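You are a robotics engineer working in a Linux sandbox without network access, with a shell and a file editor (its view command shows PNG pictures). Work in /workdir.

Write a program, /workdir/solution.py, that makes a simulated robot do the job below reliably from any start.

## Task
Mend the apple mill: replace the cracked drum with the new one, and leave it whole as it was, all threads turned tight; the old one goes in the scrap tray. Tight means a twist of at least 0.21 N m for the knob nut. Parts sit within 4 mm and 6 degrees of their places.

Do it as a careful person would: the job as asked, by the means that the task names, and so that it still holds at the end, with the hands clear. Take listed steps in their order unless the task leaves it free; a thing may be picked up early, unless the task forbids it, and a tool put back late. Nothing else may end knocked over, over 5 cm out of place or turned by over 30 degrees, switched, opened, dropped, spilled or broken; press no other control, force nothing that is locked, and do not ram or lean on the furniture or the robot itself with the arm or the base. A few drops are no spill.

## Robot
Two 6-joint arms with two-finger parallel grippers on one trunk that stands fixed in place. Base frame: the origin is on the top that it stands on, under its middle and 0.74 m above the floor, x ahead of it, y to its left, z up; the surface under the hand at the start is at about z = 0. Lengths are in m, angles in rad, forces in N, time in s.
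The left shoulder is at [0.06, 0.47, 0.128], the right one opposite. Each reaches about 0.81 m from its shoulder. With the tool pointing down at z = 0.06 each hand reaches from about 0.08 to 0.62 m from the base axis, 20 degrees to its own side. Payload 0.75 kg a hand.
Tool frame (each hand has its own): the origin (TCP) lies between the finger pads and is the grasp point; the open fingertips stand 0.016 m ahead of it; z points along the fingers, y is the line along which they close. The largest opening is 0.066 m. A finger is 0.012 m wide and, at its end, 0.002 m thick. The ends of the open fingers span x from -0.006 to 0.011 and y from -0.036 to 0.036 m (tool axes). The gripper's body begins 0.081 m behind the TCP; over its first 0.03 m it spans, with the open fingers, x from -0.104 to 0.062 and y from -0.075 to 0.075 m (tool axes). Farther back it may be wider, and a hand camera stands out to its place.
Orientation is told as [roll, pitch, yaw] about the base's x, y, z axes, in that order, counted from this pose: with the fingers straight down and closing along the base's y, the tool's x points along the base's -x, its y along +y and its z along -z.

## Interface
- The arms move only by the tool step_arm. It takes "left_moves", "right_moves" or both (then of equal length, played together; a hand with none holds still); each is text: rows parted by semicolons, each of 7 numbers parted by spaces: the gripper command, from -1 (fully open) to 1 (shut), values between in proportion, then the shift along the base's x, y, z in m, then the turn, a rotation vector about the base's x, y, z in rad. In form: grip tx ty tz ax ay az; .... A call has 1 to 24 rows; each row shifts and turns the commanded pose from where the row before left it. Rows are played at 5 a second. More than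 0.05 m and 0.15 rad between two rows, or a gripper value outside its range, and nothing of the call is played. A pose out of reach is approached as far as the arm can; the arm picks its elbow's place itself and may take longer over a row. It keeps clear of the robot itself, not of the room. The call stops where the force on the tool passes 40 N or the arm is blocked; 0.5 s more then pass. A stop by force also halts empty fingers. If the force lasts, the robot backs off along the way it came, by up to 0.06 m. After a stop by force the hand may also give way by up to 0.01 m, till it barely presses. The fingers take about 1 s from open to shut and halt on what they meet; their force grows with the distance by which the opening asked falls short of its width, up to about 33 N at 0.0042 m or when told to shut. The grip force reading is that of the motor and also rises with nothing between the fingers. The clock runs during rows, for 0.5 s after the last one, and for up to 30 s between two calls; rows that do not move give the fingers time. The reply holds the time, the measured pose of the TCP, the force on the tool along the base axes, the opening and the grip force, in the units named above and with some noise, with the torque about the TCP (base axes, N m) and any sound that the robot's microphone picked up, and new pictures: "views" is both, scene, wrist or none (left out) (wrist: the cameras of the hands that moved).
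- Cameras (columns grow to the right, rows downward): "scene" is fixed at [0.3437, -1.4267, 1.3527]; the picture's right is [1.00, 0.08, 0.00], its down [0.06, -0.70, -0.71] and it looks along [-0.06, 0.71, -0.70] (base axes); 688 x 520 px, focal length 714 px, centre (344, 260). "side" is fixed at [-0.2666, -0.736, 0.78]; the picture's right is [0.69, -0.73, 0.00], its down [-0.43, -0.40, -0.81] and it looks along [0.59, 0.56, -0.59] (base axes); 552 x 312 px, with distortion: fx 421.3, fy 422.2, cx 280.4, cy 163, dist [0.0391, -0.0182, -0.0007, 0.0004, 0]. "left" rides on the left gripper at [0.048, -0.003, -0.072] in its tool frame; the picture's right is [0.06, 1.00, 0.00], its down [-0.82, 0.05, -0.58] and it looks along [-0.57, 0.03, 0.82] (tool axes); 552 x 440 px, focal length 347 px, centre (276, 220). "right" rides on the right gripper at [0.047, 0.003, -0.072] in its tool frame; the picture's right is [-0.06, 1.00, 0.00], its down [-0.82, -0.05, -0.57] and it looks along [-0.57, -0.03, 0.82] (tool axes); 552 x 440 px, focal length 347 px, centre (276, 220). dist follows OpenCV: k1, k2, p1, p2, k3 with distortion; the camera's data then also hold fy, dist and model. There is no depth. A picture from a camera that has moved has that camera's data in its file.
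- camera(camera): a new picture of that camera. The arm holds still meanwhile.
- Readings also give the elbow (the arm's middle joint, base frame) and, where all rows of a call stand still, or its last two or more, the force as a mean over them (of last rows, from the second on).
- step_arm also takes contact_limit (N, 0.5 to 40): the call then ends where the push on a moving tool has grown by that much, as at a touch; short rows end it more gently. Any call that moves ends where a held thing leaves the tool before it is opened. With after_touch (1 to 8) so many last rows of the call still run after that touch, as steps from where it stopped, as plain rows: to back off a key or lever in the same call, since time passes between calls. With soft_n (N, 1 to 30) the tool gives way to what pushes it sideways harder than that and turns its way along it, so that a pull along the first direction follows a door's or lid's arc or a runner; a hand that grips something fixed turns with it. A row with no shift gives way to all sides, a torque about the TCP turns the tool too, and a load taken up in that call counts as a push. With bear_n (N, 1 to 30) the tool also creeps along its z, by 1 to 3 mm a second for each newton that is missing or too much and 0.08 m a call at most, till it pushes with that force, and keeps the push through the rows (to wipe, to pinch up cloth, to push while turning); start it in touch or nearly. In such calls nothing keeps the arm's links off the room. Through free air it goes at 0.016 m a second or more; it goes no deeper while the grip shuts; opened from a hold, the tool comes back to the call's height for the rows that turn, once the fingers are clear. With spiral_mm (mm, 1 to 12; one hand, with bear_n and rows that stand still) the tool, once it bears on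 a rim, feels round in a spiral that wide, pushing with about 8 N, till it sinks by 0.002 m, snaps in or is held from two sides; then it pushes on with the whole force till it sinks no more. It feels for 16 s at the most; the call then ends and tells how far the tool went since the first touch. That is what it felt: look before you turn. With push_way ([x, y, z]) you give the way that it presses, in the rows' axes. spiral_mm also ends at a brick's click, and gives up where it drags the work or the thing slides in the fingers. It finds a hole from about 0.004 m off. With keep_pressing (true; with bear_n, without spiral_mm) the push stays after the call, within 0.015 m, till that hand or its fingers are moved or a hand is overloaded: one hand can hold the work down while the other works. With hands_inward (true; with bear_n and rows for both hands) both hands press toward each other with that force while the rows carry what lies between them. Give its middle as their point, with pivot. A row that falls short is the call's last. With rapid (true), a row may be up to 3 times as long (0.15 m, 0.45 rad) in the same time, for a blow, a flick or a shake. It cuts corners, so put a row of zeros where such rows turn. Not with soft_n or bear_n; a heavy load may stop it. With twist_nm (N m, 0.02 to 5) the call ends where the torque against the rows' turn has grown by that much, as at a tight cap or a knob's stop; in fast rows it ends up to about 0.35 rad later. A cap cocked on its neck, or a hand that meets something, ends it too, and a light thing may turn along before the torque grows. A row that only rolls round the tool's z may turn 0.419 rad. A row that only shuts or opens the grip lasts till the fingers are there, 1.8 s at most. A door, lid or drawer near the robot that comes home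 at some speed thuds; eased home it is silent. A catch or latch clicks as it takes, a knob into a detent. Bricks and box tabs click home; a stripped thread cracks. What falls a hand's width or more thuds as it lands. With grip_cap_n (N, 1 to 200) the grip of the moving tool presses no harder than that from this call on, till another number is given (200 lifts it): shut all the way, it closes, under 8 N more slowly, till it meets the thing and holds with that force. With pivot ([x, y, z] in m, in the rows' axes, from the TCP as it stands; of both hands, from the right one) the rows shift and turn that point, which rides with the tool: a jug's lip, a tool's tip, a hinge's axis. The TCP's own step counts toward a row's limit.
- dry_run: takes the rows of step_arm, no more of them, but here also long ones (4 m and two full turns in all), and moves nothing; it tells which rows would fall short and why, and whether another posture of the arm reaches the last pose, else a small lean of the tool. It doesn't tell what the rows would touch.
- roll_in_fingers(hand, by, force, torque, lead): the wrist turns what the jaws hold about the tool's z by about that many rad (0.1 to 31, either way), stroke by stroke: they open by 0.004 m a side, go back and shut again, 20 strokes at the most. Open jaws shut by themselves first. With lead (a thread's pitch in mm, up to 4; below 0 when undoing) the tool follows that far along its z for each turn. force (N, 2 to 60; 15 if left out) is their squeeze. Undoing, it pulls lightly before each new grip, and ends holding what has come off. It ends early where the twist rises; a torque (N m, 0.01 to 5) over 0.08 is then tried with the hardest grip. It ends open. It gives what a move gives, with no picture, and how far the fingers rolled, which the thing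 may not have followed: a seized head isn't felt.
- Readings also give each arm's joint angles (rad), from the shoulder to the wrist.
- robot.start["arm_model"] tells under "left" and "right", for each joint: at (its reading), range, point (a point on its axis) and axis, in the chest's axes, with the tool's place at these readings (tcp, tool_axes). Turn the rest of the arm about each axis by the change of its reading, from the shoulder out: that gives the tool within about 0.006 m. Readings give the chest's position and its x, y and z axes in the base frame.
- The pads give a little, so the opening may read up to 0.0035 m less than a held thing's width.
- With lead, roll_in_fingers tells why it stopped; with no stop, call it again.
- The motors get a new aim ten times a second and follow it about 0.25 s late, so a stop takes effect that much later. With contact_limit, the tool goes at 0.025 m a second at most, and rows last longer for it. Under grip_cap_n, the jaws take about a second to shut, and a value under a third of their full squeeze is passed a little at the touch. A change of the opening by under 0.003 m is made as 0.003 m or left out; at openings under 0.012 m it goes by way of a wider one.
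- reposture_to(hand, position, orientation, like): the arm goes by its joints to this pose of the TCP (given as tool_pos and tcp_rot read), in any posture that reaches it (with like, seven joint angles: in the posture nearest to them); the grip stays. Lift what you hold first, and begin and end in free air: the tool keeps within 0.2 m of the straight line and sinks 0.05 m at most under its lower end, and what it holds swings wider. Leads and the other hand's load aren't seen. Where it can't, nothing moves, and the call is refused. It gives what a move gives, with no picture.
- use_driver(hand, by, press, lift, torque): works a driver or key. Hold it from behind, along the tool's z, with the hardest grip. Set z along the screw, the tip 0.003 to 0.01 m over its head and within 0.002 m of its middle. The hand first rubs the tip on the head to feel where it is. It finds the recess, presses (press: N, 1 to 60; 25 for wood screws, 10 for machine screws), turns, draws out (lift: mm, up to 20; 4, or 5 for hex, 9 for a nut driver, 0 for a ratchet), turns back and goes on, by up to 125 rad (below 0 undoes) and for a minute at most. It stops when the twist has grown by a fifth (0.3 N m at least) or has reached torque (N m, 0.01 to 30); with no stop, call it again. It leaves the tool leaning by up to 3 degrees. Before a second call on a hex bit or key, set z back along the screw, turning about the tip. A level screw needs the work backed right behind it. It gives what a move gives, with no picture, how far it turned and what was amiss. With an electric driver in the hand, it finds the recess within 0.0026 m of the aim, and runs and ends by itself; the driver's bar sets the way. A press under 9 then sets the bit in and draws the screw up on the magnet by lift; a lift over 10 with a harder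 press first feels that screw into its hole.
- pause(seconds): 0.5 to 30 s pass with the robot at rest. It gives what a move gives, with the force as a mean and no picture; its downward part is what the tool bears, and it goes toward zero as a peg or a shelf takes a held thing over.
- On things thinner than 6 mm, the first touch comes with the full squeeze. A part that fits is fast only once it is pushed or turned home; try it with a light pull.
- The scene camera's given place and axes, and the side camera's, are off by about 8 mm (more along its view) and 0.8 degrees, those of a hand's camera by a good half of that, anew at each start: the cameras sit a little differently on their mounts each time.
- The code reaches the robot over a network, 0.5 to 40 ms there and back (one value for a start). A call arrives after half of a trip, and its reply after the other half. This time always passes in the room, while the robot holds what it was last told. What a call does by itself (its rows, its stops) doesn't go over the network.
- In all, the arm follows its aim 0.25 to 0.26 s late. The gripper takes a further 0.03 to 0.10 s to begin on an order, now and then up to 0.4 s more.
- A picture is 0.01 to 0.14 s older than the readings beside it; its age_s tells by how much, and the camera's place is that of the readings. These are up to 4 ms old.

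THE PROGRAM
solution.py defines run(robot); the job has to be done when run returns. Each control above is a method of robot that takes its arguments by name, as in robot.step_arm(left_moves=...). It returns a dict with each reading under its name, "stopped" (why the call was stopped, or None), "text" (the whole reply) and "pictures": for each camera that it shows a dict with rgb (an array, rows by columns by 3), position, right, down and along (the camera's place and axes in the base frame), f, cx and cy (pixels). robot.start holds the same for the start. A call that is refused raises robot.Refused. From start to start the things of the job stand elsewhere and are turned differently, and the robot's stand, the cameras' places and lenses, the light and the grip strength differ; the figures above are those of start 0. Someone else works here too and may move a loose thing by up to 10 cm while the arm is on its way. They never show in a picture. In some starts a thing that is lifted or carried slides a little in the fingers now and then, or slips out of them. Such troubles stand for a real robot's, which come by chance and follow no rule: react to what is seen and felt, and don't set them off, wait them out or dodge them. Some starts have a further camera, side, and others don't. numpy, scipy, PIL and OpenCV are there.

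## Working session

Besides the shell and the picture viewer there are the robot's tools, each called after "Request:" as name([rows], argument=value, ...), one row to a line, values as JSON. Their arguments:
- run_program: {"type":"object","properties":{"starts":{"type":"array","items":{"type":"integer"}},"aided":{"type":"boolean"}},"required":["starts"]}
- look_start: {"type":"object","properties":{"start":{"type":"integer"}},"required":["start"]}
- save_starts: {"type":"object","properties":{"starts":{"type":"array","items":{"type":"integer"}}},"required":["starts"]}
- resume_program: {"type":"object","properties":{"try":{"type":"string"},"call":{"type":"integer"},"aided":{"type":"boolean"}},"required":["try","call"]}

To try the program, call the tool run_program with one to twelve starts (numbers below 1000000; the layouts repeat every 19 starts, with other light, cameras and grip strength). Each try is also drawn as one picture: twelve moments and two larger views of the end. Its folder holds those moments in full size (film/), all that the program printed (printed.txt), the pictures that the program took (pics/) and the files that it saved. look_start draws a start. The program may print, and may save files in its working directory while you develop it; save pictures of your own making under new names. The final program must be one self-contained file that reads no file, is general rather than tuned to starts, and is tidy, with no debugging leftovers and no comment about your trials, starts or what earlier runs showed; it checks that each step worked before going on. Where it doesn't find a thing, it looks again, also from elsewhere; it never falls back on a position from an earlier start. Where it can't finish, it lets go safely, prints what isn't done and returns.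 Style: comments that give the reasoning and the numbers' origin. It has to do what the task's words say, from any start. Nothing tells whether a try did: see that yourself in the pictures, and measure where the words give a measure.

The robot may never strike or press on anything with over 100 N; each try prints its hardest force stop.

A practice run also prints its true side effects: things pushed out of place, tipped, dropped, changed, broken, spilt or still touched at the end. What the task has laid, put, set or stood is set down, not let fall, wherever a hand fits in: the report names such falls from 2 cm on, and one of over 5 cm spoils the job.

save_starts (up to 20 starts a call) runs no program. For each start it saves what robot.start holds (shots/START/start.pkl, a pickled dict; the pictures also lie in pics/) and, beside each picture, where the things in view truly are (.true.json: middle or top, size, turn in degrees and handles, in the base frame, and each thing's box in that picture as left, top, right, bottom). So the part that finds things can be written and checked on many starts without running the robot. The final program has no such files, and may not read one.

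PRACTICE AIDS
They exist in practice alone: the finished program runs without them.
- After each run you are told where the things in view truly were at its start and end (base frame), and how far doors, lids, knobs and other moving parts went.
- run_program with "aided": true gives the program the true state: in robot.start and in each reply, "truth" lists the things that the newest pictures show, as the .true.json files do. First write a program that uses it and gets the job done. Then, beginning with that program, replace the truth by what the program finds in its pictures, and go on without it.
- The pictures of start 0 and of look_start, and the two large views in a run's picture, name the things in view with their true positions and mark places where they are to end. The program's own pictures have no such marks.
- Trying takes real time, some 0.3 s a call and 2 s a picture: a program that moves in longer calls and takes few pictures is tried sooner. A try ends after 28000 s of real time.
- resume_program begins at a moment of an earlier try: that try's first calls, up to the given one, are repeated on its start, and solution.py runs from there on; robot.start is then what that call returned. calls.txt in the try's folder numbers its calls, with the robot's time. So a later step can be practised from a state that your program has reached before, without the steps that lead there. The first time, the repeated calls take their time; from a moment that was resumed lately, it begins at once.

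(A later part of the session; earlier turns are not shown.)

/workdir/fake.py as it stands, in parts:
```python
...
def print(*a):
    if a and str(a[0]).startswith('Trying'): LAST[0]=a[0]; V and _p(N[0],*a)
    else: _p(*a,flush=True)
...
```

```bash
cd /workdir && sed -n 1580,2308p solution.py | head -c 29000
```

```text
# A part that is truly there has an edge along about two thirds of its outline.  A fit that may
# roam finds chance edges along up to half of it, and so has to be better.
LEAST_MERIT, LEAST_ROAMING_MERIT = 0.42, 0.53


class Lost(Trouble):
    """A thing that is not where it was; it is marked to be searched for."""

    def __init__(self, thing):
        super().__init__(f"the {thing.name} is not where it was")
        thing.lost = True


class Watcher(Bench):
    """Keeps what is known of the things true to the pictures."""

    def sight_mill(self, arm, view, doubted=None):
        """Corrects what the arm believes of itself, and with it the view's camera."""
        firm = [self.frame] + [part for part in (*self.caps, self.hopper) if part is not doubted and self.is_home(part)]
        seen = locate(view, joined(firm), SAME, 2 * view.doubt_at(SAME), self.bodies(firm))
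        if seen.share < 0.5 or seen.count < 25:
            return False
        arm.learn(view, seen)
        view.doubt = carried(seen.cov, SAME, view.camera)
        return True

    def is_home(self, thing):
        """Is it in its seat in the mill, with some of the task's 4 mm and 6 degrees to spare?"""
        if thing.holder or not self.in_mill(thing):
            return False
        seat = thing.place.seat
        shift, twist = change_to(thing.pose, seat).reshape(2, 3)
        axis = seat[:3, :3] @ thing.kind.axis
        if not axis.any():
            return np.linalg.norm(shift) < 3.3 and np.linalg.norm(twist) < 4 * DEG
        return np.linalg.norm(shift) < 3.3 and thing.pose[:3, :3] @ thing.kind.axis @ axis > np.cos(4 * DEG)

    def expected(self, view, thing):
        """Where a thing should show in a view, how far it may be off in the usual way, and how
        much farther after a slide or a push."""
        if thing.holder:
            where = thing.holder.tool @ thing.gripped
            cov = carried(IN_HAND, thing.holder.tool, where)
            more = 15 * cov + spread(2, 1)
        elif self.is_home(thing):
            # Only its slide along its axis and its roll are kept from the last look.
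            seat = thing.place.seat
            axis = seat[:3, :3] @ thing.kind.axis
            where = nudged(seat, (change_to(thing.pose, seat).reshape(2, 3) @ np.outer(axis, axis)).ravel())
            cov, more = SEATED + view.doubt_at(where), spread(4, 3)
        else:
            # The table tells a thing's tilt better than a picture does, unless it lies on something else.
            where = thing.kind.levelled(thing.pose) if thing.kind.ways else flattened(thing.pose)
            tilt = 3 if where is thing.pose else 0.3
            cov, more = LYING + view.doubt_at(where), spread((10, 10, 3), (tilt, tilt, 10))
        axis = where[:3, :3] @ thing.kind.axis
        free = np.kron(np.diag([1.0, 4 * DEG]) ** 2, np.outer(axis, axis))
        return where, cov + free, more + 15 * free

    def follow(self, view, thing, doubting=False):
        """Fits a thing where it should be, and again with room for a slide or a push, which is
        believed only if it fits clearly better.  What is home in the mill stays there, and is
        doubted only on request.  Tells whether the thing was seen."""
        (where, cov, more), shape, others = self.expected(view, thing), thing.kind.shape, self.bodies([thing])
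        spins, home = [SAME] if thing.sure else thing.kind.spins, self.is_home(thing)
        telltale = None if thing.sure else thing.kind.telltale

        def worth(fit):
            return fit.merit + (0.5 * locate(view, telltale, fit.pose, fit.cov, [*others, (shape, fit.pose)]).merit if telltale else 0)

        seen = usual = max((locate(view, shape, where @ spin, cov, others) for spin in spins), key=worth)
        if doubting or not home:
            unusual = locate(view, shape, where if thing.sure else usual.pose, cov + more, others)
            if unusual.merit > max(usual.merit + (0.15 if home else 0.08), LEAST_ROAMING_MERIT):
                seen = unusual
        if seen.merit < LEAST_MERIT:
            return False
        found = min((seen.pose @ twin for twin in thing.kind.twins), key=lambda alike: apart(alike, where)[1])
        thing.pose = inv(thing.holder.tool) @ found if thing.holder else found
        if thing.holder and (seen is not usual or not thing.sure):
            thing.gripped = thing.pose
        thing.sure, thing.lost = True, False
        return True

    def watch(self, arm, thing):
        """One look for all that a step depends on: the mill, what the hand holds, and the thing
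        that it goes to.  What sits in the mill may be too hidden to be seen; a loose thing has to show."""
        view = arm.look()
        if self.in_mill(thing):
            self.sight_mill(arm, view)
        if arm.held and not self.follow(view, arm.held):
            arm.held.lost = True
        if thing not in (None, self.frame) and not self.follow(view, thing) and not (self.is_home(thing) or thing.faint):
            raise Lost(thing)
        return view

    def watch_table(self, arm, spot):
        """Sees that nothing has been moved to where the held part is to stand."""
        view, thing = self.watch(arm, None), arm.held
        reach = np.linalg.norm((apply(spot, thing.kind.shape.corners) - spot[:3, 3])[:, :2], axis=1).max() + 20
        cells = np.mgrid[-reach:reach:3, -reach:reach:3, 0:1].T[0]
        points = (cells + spot[:3, 3] * (1, 1, 0)).reshape(-1, 3)
        pixels = view.project(points)[0]
        strange = (sample(view.looks[OTHER], pixels[None])[0] < 128) & view.shows(pixels) & np.isinf(view.cast(pixels, self.bodies())[0])
        strange = strange.reshape(cells.shape[:2]) & (np.linalg.norm(cells, axis=2) < reach)
        # A known thing may show a few mm beside its place; the smallest part leaves 15 cells after that is pared off.
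        if cv2.erode(np.uint8(strange), None).sum() > 10:
            self.shunned = np.vstack([self.shunned, points[strange.ravel()]])
            raise Stopped(f"something lies where the {thing.name} was to stand")

    def vantages(self, thing, guess, nearest):
        """Poses from which a hand has a good view of a thing at a guessed pose, each from
        another side.  A hand that holds something looks past it."""
        shape, points = thing.kind.shape, self.obstacles([arm.held for arm in self.arms])
        # What has to show is its skin, and its outermost corners whichever way round it lies.
        corners = np.vstack([apply(spin, shape.corners) for spin in thing.kind.spins])
        outermost = corners[(corners @ np.mgrid[-1:2, -1:2, -1:2].reshape(3, -1)).argmax(0)]
        marks = apply(guess, np.vstack([shape.skin[0][::len(shape.skin[0]) // 30], outermost]))
        target, options = (marks.min(0) + marks.max(0)) / 2, []
        for arm, heading, slant in itertools.product(self.arms, range(0, 360, 30), (10, 30, 45)):
            for aside, farther in itertools.product((-24, 24) if arm.held else (0,), (0, 50, 110)):
                tool = looking(target, nearest + farther, heading, slant, aside)
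                if np.isfinite(arm.effort(tool)) and self.clearance(points, arm, tool, arm.opening, arm.held) > 25:
                    camera = tool @ arm.mount
                    eye, (right, down, along) = camera[:3, 3], apply(inv(camera), marks).T
                    # The picture's borders, and the open fingers in its lower corners.
                    cut = (abs(right) > np.where(down > -0.2 * along, 0.27, 0.75) * along) | (down < -0.6 * along)
                    hidden = np.any([cut] + [other.cast(apply(inv(where), eye), (marks - eye) @ where[:3, :3])[0] < 0.98
                                             for other, where in self.bodies([thing, arm.held])], 0)
                    # A view from straight above tells little of a thing's height.
                    cost = arm.effort(tool) + 20 * hidden.mean() + farther / 50 + (slant < 20) + apart(tool, arm.tool)[0] / 300
                    options.append((cost, arm, heading, tool))
                    if not cut.any():
                        break
        used = []
        for _, arm, heading, tool in sorted(options, key=lambda option: option[0]):
            if all(abs(wrapped(heading - other, 360)) > 50 for other in used) and self.route(arm, tool):
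                used.append(heading)
                yield arm, tool

    def sees(self, arm, thing):
        """A look with no trust in where a thing was put."""
        view = arm.look()
        if self.in_mill(thing):
            self.sight_mill(arm, view, thing)
        if not self.follow(view, thing, doubting=True):
            return False
        thing.place = thing.place_at(thing.pose)
        return True

    def inspect(self, thing):
        """A close look, which also tells which way round a thing lies."""
        for arm, tool in itertools.islice(self.vantages(thing, thing.pose, 110 + 1.4 * thing.kind.shape.radius), 2):
            self.travel(arm, tool)
            if self.sees(arm, thing):
                return
        raise Lost(thing)

    @staticmethod
    def best_fit(shape, guesses, views, others, fallen=False):
        """Of some rough poses, the one that comes to fit the views best; None if none fits them.
        Less is known of a fallen part's height and tilt, and less is asked of it, as a close look follows."""
        best, most, level = (None, LEAST_MERIT - 0.05, 7) if fallen else (None, LEAST_MERIT, 3)
        for where in guesses:
            # A guess is good to a few cells of the chart that it was taken from.
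            cov, seen = spread([max(shape.radius / 12, 5)] * 2 + [level], (level, level, 7)), []
            # Each view starts from what the one before it found, so they have to agree.
            for view in sorted(views, key=lambda view: -len(Outline(view, shape, where, others).points))[:3]:
                seen.append(locate(view, shape, where, cov + view.doubt_at(where), others))
                if seen[-1].merit > LEAST_MERIT:
                    where, cov = seen[-1].pose, seen[-1].cov + view.doubt_at(where) + SEATED
            merit = np.average([fit.merit for fit in seen], weights=[fit.count / max(fit.share, 0.01) + 1 for fit in seen])
            if merit > most and not is_buried(shape, where, others):
                best, most = where, merit
        return best

    def find(self, thing, views, middle, radius, below=()):
        """Looks for a thing on the table within `radius` of `middle`.  One that may have fallen is
        also looked for at the poses `below` its last one, and lying any way up."""
        shape, others = thing.kind.shape, self.bodies([thing])
        guesses = likely_poses(views, shape, thing.kind.rests, middle, radius, others, 6)
        if below:
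            guesses += below + tumbled_poses(views, shape, middle, radius, others, 6)
        found = self.best_fit(shape, guesses, views, others, bool(below))
        if found is None:
            return False
        if thing.pose is not None:
            found = min((found @ alike for alike in thing.kind.alikes), key=lambda where: apart(where, thing.pose)[1])
        thing.pose = found if thing.kind.ways else flattened(found)
        thing.place, thing.sure, thing.lost = thing.place_at(found), False, False
        return True

    def search(self, thing):
        """Looks for a thing that was moved or has fallen: round its last place first, from side
        after side, and then all over the table."""
        last, place, views = thing.pose, thing.place, []

        def turns_up(*region):
            if self.find(thing, views, *region):
                with suppress(Lost):
                    self.inspect(thing)
            if thing.sure:
                thing.faint = apart(thing.pose, last)[0] < 8
            else:
                thing.pose, thing.place, thing.lost = last, place, True
            return thing.sure

        # What fell may have stayed on anything below where it was.
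        thing.sure, height = False, apply(last, thing.kind.shape.corners)[:, 2].min()
        below = [shifted(last, -fall * Z) for fall in np.arange(0, max(height - 5, 1), 10)]
        for arm, tool in self.vantages(thing, below[len(below) // 2], 280 + thing.kind.shape.radius):
            self.travel(arm, tool)
            views.append(arm.look())
            if len(views) > 1 and turns_up(last[:3, 3] * (1, 1, 0), 170, below):
                return
        views += [view for arm in self.arms for turn_by in (0, 50) for view in self.sweep(arm, turn_by)]
        if not turns_up(apply(self.trunk.pose, 300 * X), 500):
            self.patience -= PATIENCE // 4
            raise Trouble(f"the {thing.name} is nowhere to be seen")

    def make_sure(self, thing):
        """Learns where a thing is: by a close look, and if that misses it by a search."""
        if not thing.lost:
            with suppress(Lost):
                return self.inspect(thing)
        if thing.place and not self.in_mill(thing):
            # It has most likely gone along with what it sits in.
            self.make_sure(thing.place.host)
        self.search(thing)

    def near_hands(self):
        """The low loose things that a push of 10 cm could have brought into a hand's way."""
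        return [thing for thing in (*self.parts, self.new_drum, self.block, self.stand)
                if not (thing.holder or thing.place or thing.pose is None)
                and any(np.linalg.norm((thing.pose - arm.tool)[:2, 3]) < 170 + thing.kind.shape.radius for arm in self.arms)]

    # -- the first look round

    def find_mill(self):
        """Puts the robot roughly into the mill's frame, by the fixed cameras; if they fail, again
        with the arms out of their way, and last by the hands' own."""
        mill, robot = joined([self.frame, *self.parts]), [(ROBOT, SAME)]
        pictures = {name: picture for name, picture in self.robot.start["pictures"].items() if name in ("scene", "side")}
        for attempt in range(3):
            views = [View(picture, View(picture).table_tint()) for picture in pictures.values()]
            if attempt == 2:
                views = [view for arm in self.arms for view in self.sweep(arm, 0)]
            guesses = likely_poses(views, mill, [SAME], (300, 0), 450, robot, 6)
            found = self.best_fit(mill, [guess @ side for guess in guesses for side in turns(Z, 90)], views, robot)
            if found is not None:
                self.trunk.pose = inv(flattened(found))
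                return
            for arm in self.arms:
                arm.slide(self.aside(arm), 25)
            pictures = {name: self.robot.camera(camera=name)["pictures"][name] for name in pictures}
        raise Trouble("the mill is nowhere to be seen")

    def glance(self, arm, target, distance, heading, slant):
        """A view from high up, with the heading counted in the robot's frame."""
        self.travel(arm, arm.within_reach(looking(target, distance, heading + yaw_of(self.trunk.pose) / DEG, slant)))
        view = arm.look()
        arm.tint = arm.tint + 0.3 * view.table_tint(self.trunk.pose)
        return view

    def calibrate(self, arm):
        """Views of the mill from several sides, till three in a row agree."""
        arm.begin(self.trunk.pose)
        views, agreed = [], 0
        for heading, slant in ((90, 25), (45, 30), (130, 30), (70, 12), (110, 35), (20, 25), (150, 15), (90, 35)):
            views.append(self.glance(arm, 70 * Z, 390, -arm.side * heading, slant))
            arm.seat_camera()
            arm.place_camera(views[-1])
            agreed = agreed + 1 if self.sight_mill(arm, views[-1]) else 0
            if agreed == 3:
                return views
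            if not agreed:
                arm.begin(self.trunk.pose)
        raise Trouble(f"the {arm.name} hand's camera does not make out the mill")

    def sweep(self, arm, turn_by):
        """Views that together cover an arm's half of the table."""
        return [self.glance(arm, apply(self.trunk.pose, (x, arm.side * y, 0)), 470, arm.side * (heading + turn_by), slant)
                for x, y, heading, slant in ((470, 260, 0, 30), (300, 260, 0, 15), (110, 200, -150, 25))]

    def survey(self):
        self.find_mill()
        for arm in self.arms:
            arm.begin(self.trunk.pose)
            arm.anchor()
        for _ in range(2):
            views = {arm: self.calibrate(arm) + self.sweep(arm, 0) for arm in self.arms}
            # But for its wheel, which an arm may have hidden so far, the mill is the same from both ends.
            if any(locate(view, WHEEL, *self.expected(view, self.wheel)[:2], self.bodies([self.wheel])).merit > LEAST_MERIT
                   for view in sum(views.values(), [])):
                break
            self.trunk.pose = turned(Z, 180) @ self.trunk.pose
        else:
            raise Trouble("the mill's handwheel is nowhere to be seen")
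        # By now both shoulders are known to a few mm, and the trunk stands between them.
        left, right = (apply(arm.base, arm.shoulder) for arm in self.arms)
        facing = turned(Z, np.arctan2(right[0] - left[0], left[1] - right[1]) / DEG)
        self.trunk.pose = pose((left + right) / 2 * (1, 1, 0)) @ facing @ pose(-self.arms[0].shoulder * X)
        for turn_by in (50, None):
            for arm in self.arms:
                for view in views[arm]:
                    arm.place_camera(view)
            for thing in self.loose:
                if thing.pose is None:
                    self.find(thing, sum(views.values(), []), apply(self.trunk.pose, 300 * X), 500)
            if turn_by is None or all(thing.pose is not None for thing in self.loose):
                break
            for arm in self.arms:
                views[arm] += self.sweep(arm, turn_by)
        for thing in (self.tray, self.new_drum):
            if thing.pose is None:
                raise Trouble(f"the {thing.name} is nowhere to be seen")


# ------------------------------------------------------------------ handling

PITCH = 1.25          # of the studs' thread, by how far a nut rises in a turn
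THREAD = 8.0          # how far a nut rises before it is free
STROKE = 2.75         # the wrist rolls so far to either side: seven of the head's eight lobes in all
# The task asks for 0.21 N m.  The reading holds up to 0.1 N m of the wrist's own friction, and the
# lobes begin to slip in the fingers from about 0.4 N m on.
TIGHT = 0.42
# Where a part is tried next if it does not go in: the same spot once more, then round about it.
FEELING = [(0, 0)] * 2 + [(size * np.cos(angle), size * np.sin(angle)) for size in (1.0, 1.9)
                          for angle in np.array([0, 180, 90, 270, 45, 225, 135, 315]) * DEG]


class Mechanic(Watcher):
    """Takes parts out of their places and puts them into others."""

    # -- taking

    def pick(self, thing, move):
        arm, grasp, thing.grasp = move.arm, move.grasp, move.grasp
        thing.tried.append(grasp)
        self.travel(arm, arm.within_reach(thing.pose @ grasp.tool @ pose(-HOVER * Z)))
        self.watch(arm, thing)
        arm.open_to(grasp.opening)
        arm.slide(arm.within_reach(thing.pose @ grasp.tool @ pose(-16 * Z)), 7)
        self.watch(arm, thing)
        if thing in self.nuts and thing.place:
            self.unscrew(arm, thing)
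        else:
            tool = thing.pose @ grasp.tool
            arm.slide(tool, 4)
            arm.settle(tool, tool[:3, 2], 0.7)
            # The pads centre the part between them; the rest of the hand's miss stays.
            miss = (inv(arm.tool) @ tool)[:3, 3] * (1, 0, 1)
            self.close_on(arm, thing)
            self.hold(arm, thing, pose(miss) @ inv(grasp.tool))
        self.withdraw(arm)

    @staticmethod
    def close_on(arm, thing, force=200):
        arm.open_to(0, grip_cap_n=force)
        if abs(arm.opening - thing.grasp.width) > 2.5 + 0.04 * thing.grasp.width:
            found, thing.sure = arm.opening, False
            arm.open_to(thing.grasp.opening)
            raise Trouble(f"the fingers closed to {found:.0f} mm, which is not the {thing.name}'s width")

    @staticmethod
    def hold(arm, thing, gripped):
        arm.held, thing.holder, thing.pose, thing.gripped = thing, arm, gripped, gripped

    def withdraw(self, arm):
        """Draws the held part straight out of its place, or lifts it off the table.  One that
        jams is let go, so that it can settle and be taken anew."""
        thing, place = arm.held, arm.held.place
        if place is None:
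            return arm.slide(arm.within_reach(shifted(arm.tool, 20 * Z)), 4, free=False)

        def left():
            return place.depth + (thing.where - place.seat)[:3, 3] @ place.inward

        # Each mm that the hand stays behind its aim pulls with 3 N more.
        for beyond in (7, 12):
            with suppress(Stopped):
                arm.slide(arm.within_reach(shifted(arm.tool, -max(left() + beyond, 0) * place.inward)), 4, free=False)
            if left() < -1:
                # Heights may be 4 mm off, so it is taken well clear before it goes sideways.
                thing.place = None
                return arm.slide(arm.within_reach(shifted(arm.tool, -10 * place.inward)), 4, free=False)
        self.let_go(arm)
        thing.sure = False
        raise Trouble(f"the {thing.name} does not come free")

    def rake(self, thing):
        arm, tool, way = self.raking(thing)
        self.travel(arm, tool @ pose(-HOVER * Z))
        planned = thing.pose
        self.watch(arm, thing)
        tool, thing.lost = shifted(tool, (thing.pose - planned)[:3, 3]), True
        arm.open_to(0)
        arm.slide(shifted(tool, 8 * Z), 6)
        for goal in (tool, shifted(tool, RAKE * way)):
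            arm.slide(goal, 3, free=False)

    # -- putting

    def put(self, thing, move):
        arm, place = move.arm, move.place
        thing.pose, thing.gripped = thing.pose @ inv(move.twin), thing.gripped @ inv(move.twin)
        planned, first = thing.pose, place.origin @ move.local

        def goal(back=0.0, aside=0.0):
            where = place.origin @ move.local
            return pose(where[:3, 3] + aside - back * place.inward, (where if place.turning else first)[:3, :3])

        if place.host is None:
            thing.spot = first
            self.travel(arm, arm.within_reach(goal(CROSSING) @ inv(thing.pose)))
            self.watch_table(arm, first)
        self.travel(arm, arm.within_reach(goal(place.depth + 25) @ inv(thing.pose)))
        self.watch(arm, place.host)
        if planned[2, :3] @ thing.pose[2, :3] < np.cos(10 * DEG) or np.isinf(place.effort(arm, goal() @ inv(thing.pose))):
            raise Trouble(f"the {thing.name} has shifted in the fingers")
        if thing in self.nuts and place.host:
            self.start_thread(arm, place, goal)
            self.screw(arm, thing)
        else:
            (self.set_down if place.tip is None else self.insert)(arm, place, goal)
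            self.let_go(arm)
        self.back_off(arm)
        self.check(arm, thing, place)

    def line_up(self, arm, place, goal, back, aside):
        """Holds the part's tip before its seat until a look finds it there."""
        thing = arm.held

        def tool():
            return arm.within_reach(goal(back, aside) @ inv(thing.pose))

        for _ in range(3):
            if apart(tool(), arm.tool)[0] > 5:
                arm.slide(tool(), 4)
            arm.settle(tool(), place.inward, 0.35, apply(thing.pose, place.tip))
            self.watch(arm, place.host)
            miss = apply(thing.where - goal(back, aside), place.tip)
            if np.linalg.norm(np.cross(miss, place.inward)) < 0.5 and apart(tool(), arm.tool)[1] < 1.5:
                break
        thing.place = place

    def set_down(self, arm, place, goal):
        """Lowers the held part until the hand stays behind its aim.  Heights are known to a few mm, so
        a hand that still follows 12 mm lower has a part that swivels in its fingers, and goes no farther."""
        thing = arm.held
        thing.place = place if place.host else None
        arm.slide(goal(10) @ inv(thing.pose), 4)
        if thing is self.wheel:
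            # It stands on a narrow rim and tips from 5 degrees on.
            self.watch(arm, place.host)
            arm.settle(goal(10) @ inv(thing.pose), place.inward, 2)
        aside = np.zeros(3)
        for back in range(4, -13, -4):
            tool = goal(back, aside) @ inv(thing.pose)
            arm.slide(tool, 2, free=False)
            if (tool - arm.tool)[:3, 3] @ place.inward > 3:
                return
            if self.in_mill(thing):
                # The bearings guide the drum across its axle; along it, each step makes up for the hand's drift.
                aside = (tool - arm.tool)[:3, 3] * Y

    def insert(self, arm, place, goal):
        """Pushes the held part home in short steps with a look after each: a part that catches
        gives way in the fingers long before the soft arm feels it."""
        thing, level, on_axle = arm.held, place.depth, place.host is self.new_drum
        # From so close a height may seem 4 mm too great, and nothing catches a lowered part under 8 mm.
        home = 2.2 if on_axle else 5.5

        def level_after_push(back, aside):
            arm.slide(goal(back, aside) @ inv(thing.pose), 2, free=False)
            self.watch(arm, place.host)
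            return apply(goal() - thing.where, place.tip) @ place.inward

        for aside in FEELING @ np.linalg.svd([place.inward])[2][1:]:
            if level > place.depth - 3:
                self.line_up(arm, place, goal, place.depth + 4, aside)
            else:
                arm.slide(goal(level + 4, aside) @ inv(thing.pose), 2, free=False)
            for back in (*np.arange(level - 6, 3, -9), -place.push):
                level = level_after_push(back, aside)
                if on_axle and back < 0 and 0.7 < level < 4:
                    # No weight takes it home here, so the soft hand is sent on by what it has stayed behind.
                    level = level_after_push(back - level, aside)
                # A part that meets the axle's end pushes the drum before it, and so gets on without getting in.
                if level > min(max(back + 3.5, home), place.depth - 2):
                    break
            else:
                return
            level = min(level, place.depth)
        # It may not sit in the fingers as it seems to, so it is looked at afresh and gripped anew.
        thing.sure, thing.lost = False, True
        raise Trouble(f"the {thing.name} does not go in")

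    @staticmethod
    def let_go(arm):
        thing = arm.held
        thing.pose, thing.holder, arm.held = thing.where, None, None
        # Easing the push first keeps the hand from springing at the part as it opens.
        arm.follow([arm.q], 2, free=False)
        arm.open_to(thing.grasp.opening)

    @staticmethod
    def back_off(arm):
        arm.slide(arm.within_reach(arm.tool @ pose(-HOVER * Z)), 7)
        arm.open_to(WIDEST)

    def check(self, arm, thing, place):
        """Sees that a part has stayed where it was put.  If it does not seem so, a look from
        elsewhere is to decide.  A nut that was felt to come tight need not show."""
        left = thing.pose, thing.place
        if not self.sees(arm, thing):
            thing.sure = thing.tight
        elif place.host and not self.has_arrived(thing, place):
            (thing.pose, thing.place), thing.sure = left, False
        elif thing.kind.telltale:
            # Which way round the new drum lies is seen to once more before the caps shut it in.
            thing.sure = False

    # -- the knob nuts

    @staticmethod
    def roll(arm, angle, lead=0.0, step=0.39, **options):
        """Rolls the wrist, clockwise from above, and goes down by `lead` mm a turn."""
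        change = arm.joints_for(shifted(arm.tool, -lead * angle / (2 * np.pi) * Z)) - arm.joints_for(arm.tool)
        change[5] = -arm.side * angle
        arm.play([arm.aim + change * share for share in np.linspace(0, 1, 1 + int(np.ceil(abs(angle) / step)))[1:]], **options)

    def grip_nut(self, arm, nut, rise, roll, force=200):
        """Winds the open fingers back to `roll` and shuts them on a nut that stands `rise` above its seat.
        The height is reckoned and not taken from the hand, which would creep down on the hopper."""
        nut.pose, nut.sure, nut.tight = shifted(nut.place.seat, rise * Z), False, False
        self.roll(arm, roll + arm.side * arm.aim[5])
        tool = above(nut.pose[:3, 3] + NUT_GRIP * Z)
        tool = tool @ turned(Z, (roll + arm.side * arm.joints_for(tool)[5]) / DEG)
        if apart(tool, arm.tool)[0] > 6:
            arm.slide(tool, 4)
        arm.settle(tool, -Z, 1.2, tries=3)
        self.close_on(arm, nut, force)

    @staticmethod
    def comes_off(arm):
        """A light pull, which a free nut follows; one in its thread gives 0.5 mm at most, and the hand goes
```

```bash
cd /workdir && sed -n 2195,2308p solution.py; ls -ld --time-style=full-iso runs/06[0-7]* | awk '{print $6,$7,$9}'; ls -l --time-style=full-iso solution_06*.py
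```

```text
                return self.roll(arm, -0.03)

    # -- whole moves

    def has_arrived(self, thing, place):
        if thing.holder or thing.place is not (place if place.host else None):
            return False
        if place.host is None:
            # A part that has fallen may lie in the way of the next one, even if it stands upright.
            near = thing.spot is not None and apart(thing.pose, thing.spot)[0] < 25
            return near and np.linalg.norm(thing.kind.tilt(thing.pose, -Z)) < 10 * DEG
        # The caps come down 2.7 mm beside the drum's ends, and have 0.8 mm of play on their studs.
        # For the ring and the wheel, the drum's play may take up the other half of the task's 4 mm.
        if thing in (self.new_drum, self.ring, self.wheel) and abs((thing.pose - place.seat)[1, 3]) > 1.9:
            return False
        return not self.in_mill(thing) or self.is_home(thing) and (thing.tight or thing not in self.nuts)

    def clear_hands(self):
        """Gets the hands out of whatever a move that failed has left them in."""
        for arm in self.arms:
            if arm.has_dropped():
                arm.held.lost = True
                self.let_go(arm)
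            elif arm.held and arm.held.place:
                self.withdraw(arm)
            elif not arm.held and arm.grip == 1:
                arm.open_to(arm.opening + 12)
            if not arm.held and arm.grip > -1:
                self.back_off(arm)

    def unblock(self, thing, by, waiting):
        """Takes away the part that is in the way, or else drags the blocked one into the open."""
        thing.sure = False
        if by and by not in waiting:
            self.bring(by, TABLE_TOP, (*waiting, thing))
        elif not self.in_mill(thing):
            self.rake(thing)

    def bring(self, thing, place, waiting=()):
        """Gets a part from wherever it is to a place.  After a trouble it begins again from what it then sees.
        `waiting` are the parts in whose way this one lies."""
        suspects = []
        if place.host and place not in thing.places:
            thing.places.append(place)
        for _ in range(20):
            if self.patience <= 0:
                break
            try:
                self.clear_hands()
                for needed in (place.host, thing):
                    if needed and not needed.holder and (needed.lost or not needed.sure):
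                        self.make_sure(needed)
                while suspects:
                    with suppress(Trouble):
                        self.make_sure(suspects.pop())
                if self.has_arrived(thing, place):
                    return thing.tried.clear()
                if not thing.holder:
                    self.pick(thing, self.plan(thing, place))
                self.put(thing, self.plan(thing, place))
            except Trouble as trouble:
                print(f"Trying again: {trouble}.")
                self.patience -= 1
                if isinstance(trouble, Blocked):
                    with suppress(Trouble):
                        self.unblock(thing, trouble.by, waiting)
                # What stopped a hand may be a thing that someone has moved; a part that fell or was dragged may have hit one.
                if isinstance(trouble, (Stopped, Blocked)) or any(arm.has_dropped() for arm in self.arms):
                    suspects = [other for other in self.near_hands() if other is not thing]
        raise Trouble(f"the {thing.name} could not be put in its place")

    def steps(self):
        """The leaflet's order backwards, and then forwards with the new drum."""
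        return [*((part, TABLE_TOP) for part in (*self.nuts, self.hopper, self.wheel, self.ring, *self.caps)),
                (self.old_drum, self.scrap), (self.new_drum, self.old_drum.place),
                *((cap, cap.place) for cap in self.caps),
                *((part, replace(part.place, host=self.new_drum)) for part in (self.ring, self.wheel)),
                *((part, part.place) for part in (self.hopper, *self.nuts))]

    def stand_clear(self):
        """Sets down anything that is still held, at worst just where the hand is, and takes the hands away."""
        with suppress(Trouble):
            self.clear_hands()
        for arm in self.arms:
            with suppress(Trouble):
                if arm.held:
                    self.put(arm.held, self.plan(arm.held, TABLE_TOP))
            with suppress(Trouble):
                if arm.held:
                    arm.follow(arm.line(shifted(arm.tool, -(lowest_point(arm, arm.tool) + 5) * Z)), 4, free=False, contact_limit=15)
            with suppress(Trouble):
                if arm.held:
                    self.let_go(arm)
                self.clear_hands()
                self.rest(arm)


def run(robot):
    mechanic = Mechanic(robot)
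    steps = mechanic.steps()
    try:
        mechanic.survey()
        while steps:
            mechanic.bring(*steps[0])
            del steps[0]
        # The cracked drum is the one thing that has lain loose since it was put in its place.
        steps, mechanic.old_drum.sure = [(mechanic.old_drum, mechanic.scrap)], False
        mechanic.bring(*steps[0])
        print("The mill is mended, and the cracked drum lies in the scrap tray.")
    except Trouble as trouble:
        print(f"Giving up: {trouble}.  Not done:")
        for thing, place in steps:
            print(f"  the {thing.name} to the {place.host.name if place.host else 'table'}")
    mechanic.stand_clear()
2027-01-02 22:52:54.528733944 runs/060_start62
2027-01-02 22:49:47.976726076 runs/060_start63
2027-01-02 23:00:50.736754030 runs/060_start64
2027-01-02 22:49:34.840725522 runs/060_start65
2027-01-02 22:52:39.988733331 runs/060_start66
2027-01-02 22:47:24.384720019 runs/060_start67
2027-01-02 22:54:40.788738426 runs/060_start68
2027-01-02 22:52:28.864732862 runs/060_start79
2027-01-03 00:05:32.024917736 runs/061_start86
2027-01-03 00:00:24.852904780 runs/061_start87
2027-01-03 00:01:09.608906668 runs/061_start88
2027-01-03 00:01:10.136906690 runs/061_start89
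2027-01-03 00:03:52.540913540 runs/061_start90
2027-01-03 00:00:03.220903868 runs/061_start91
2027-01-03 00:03:37.432912903 runs/061_start92
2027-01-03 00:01:26.392907376 runs/061_start93
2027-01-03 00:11:05.352931795 runs/061_start94
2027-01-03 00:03:50.784913466 runs/061_start95
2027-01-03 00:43:05.457012782 runs/062_start94
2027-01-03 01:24:56.193118681 runs/063_start95
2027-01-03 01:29:32.225130323 runs/064_start95
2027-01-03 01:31:42.765135829 runs/065_start95
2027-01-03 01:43:04.449164581 runs/066_start86
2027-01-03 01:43:27.089165536 runs/066_start90
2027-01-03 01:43:21.505165301 runs/066_start94
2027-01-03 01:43:00.189164402 runs/066_start95
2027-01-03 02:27:00.289275757 runs/067_start100
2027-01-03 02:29:43.593282645 runs/067_start101
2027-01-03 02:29:15.417281456 runs/067_start102
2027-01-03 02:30:20.949284220 runs/067_start103
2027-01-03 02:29:44.561282686 runs/067_start104
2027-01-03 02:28:33.653279695 runs/067_start105
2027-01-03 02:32:02.305288495 runs/067_start96
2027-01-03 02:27:40.397277448 runs/067_start97
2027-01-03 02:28:52.785280502 runs/067_start98
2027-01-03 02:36:16.853299232 runs/067_start99
-rw-r--r-- 1 agent agent 120829 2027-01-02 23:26:17.917201074 +0000 solution_061.py
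-rw-r--r-- 1 agent agent 121378 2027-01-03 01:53:33.939882745 +0000 solution_067.py
```

```bash
cd /workdir && cat > w2.py <<'E'
# pictures taken with a red wheel between the shut fingers and the mill's brass in view, in the second half of a try
import sys,glob,json,cv2,numpy as np
for run in sys.argv[1:]:
    t={int(l.split()[0]):float(l.split()[1]) for l in open(f'{run}/calls.txt') if l[0].isdigit()}
    ns=[]
    for f in sorted(glob.glob(f'{run}/pics/*.png'),key=lambda f:int(f.split('/')[-1].split('_')[0])):
        n=int(f.split('/')[-1].split('_')[0])
        if n<500 or 'scene' in f or 'side' in f: continue
        im=cv2.imread(f).astype(float)
        p=im[60:260,270:320].reshape(-1,3); red=((p[:,2]>1.8*p[:,1])&(p[:,2]>1.8*p[:,0])&(p[:,2]>50)).mean()
        p=im[60:260,235:285].reshape(-1,3); red=max(red,((p[:,2]>1.8*p[:,1])&(p[:,2]>1.8*p[:,0])&(p[:,2]>50)).mean())
        dark=(im[300:400,170:215].mean()<70) and (im[300:400,370:400].mean()<70)
        if red>0.6 and dark: ns.append(n)
    print(run.split('/')[-1],len(ns),(ns[0],ns[-1],round(t[ns[-1]]-t[ns[0]])) if ns else '', 'total',max(t.values()))
E
python3 w2.py runs/061_start* runs/067_start*
```

```text
061_start86 0  total 1832.0
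061_start87 7 (623, 648, 46) total 1539.4
061_start88 6 (670, 683, 22) total 1586.7
061_start89 7 (658, 679, 31) total 1605.4
061_start90 23 (638, 732, 162) total 1681.1
061_start91 10 (645, 682, 65) total 1545.3
061_start92 7 (675, 697, 32) total 1699.2
061_start93 2 (655, 661, 9) total 1572.0
061_start94 8 (685, 720, 64) total 2090.8
061_start95 5 (760, 771, 20) total 1768.2
067_start100 7 (627, 651, 43) total 1530.4
067_start101 1 (643, 643, 0) total 1674.7
067_start102 5 (666, 679, 22) total 1635.9
067_start103 0  total 1685.2
067_start104 6 (666, 683, 28) total 1626.2
067_start105 1 (674, 674, 0) total 1586.0
067_start96 14 (721, 772, 102) total 1733.7
067_start97 7 (633, 657, 39) total 1545.3
067_start98 7 (647, 668, 42) total 1601.2
067_start99 48 (656, 851, 332) total 1868.1
```

```bash
cd /workdir
cmp solution.py runs/067_start99/solution.py && echo "identical to the file that was run"
grep -n "^import\|^from" solution.py; echo ---; grep -n -i -E "truth|pickle|open\(|imwrite|imread|np\.(load|save)|aided|trial|practice|debug|todo|start [0-9]|run ?0[0-9]|earlier run" solution.py; echo ---; grep -n "print(" solution.py; sed -n 1,22p solution.py
```

```text
identical to the file that was run
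16:import itertools
17:from contextlib import suppress
18:from dataclasses import dataclass, field, replace
19:from functools import cache, cached_property
21:import cv2
22:import numpy as np
23:from scipy.ndimage import uniform_filter
24:from scipy.optimize import least_squares
25:from scipy.spatial import ConvexHull, cKDTree
26:from scipy.spatial.transform import Rotation
---
---
2256:                print(f"Trying again: {trouble}.")
2303:        print("The mill is mended, and the cracked drum lies in the scrap tray.")
2305:        print(f"Giving up: {trouble}.  Not done:")
2307:            print(f"  the {thing.name} to the {place.host.name if place.host else 'table'}")
"""Mends the apple mill: takes it apart, lays the cracked drum in the scrap tray, fits the new
drum, puts everything back where it was and tightens both knob nuts.

The arms' readings are off by some mm and degrees, and the parts fit to less than a mm.  So
everything is reckoned in the frame of the mill, which is bolted down:

* Seeing: the shapes of the things are fitted to the edges in the hand cameras' pictures.  Each
  sight of the mill also corrects what an arm believes of its own joints and camera.
* Planning: arm, grasp, parking spot and way are chosen anew for every move, by reach and by the
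  room among the things where they were last seen.
* Handling: a part is lined up by sight, put in with a look after each short push, and seen to
  sit before the next one is begun.  A part that has slipped or was moved is searched for and
  taken again, by way of the table if it has to be stood up first.
"""

import itertools
from contextlib import suppress
from dataclasses import dataclass, field, replace
from functools import cache, cached_property

import cv2
import numpy as np
```

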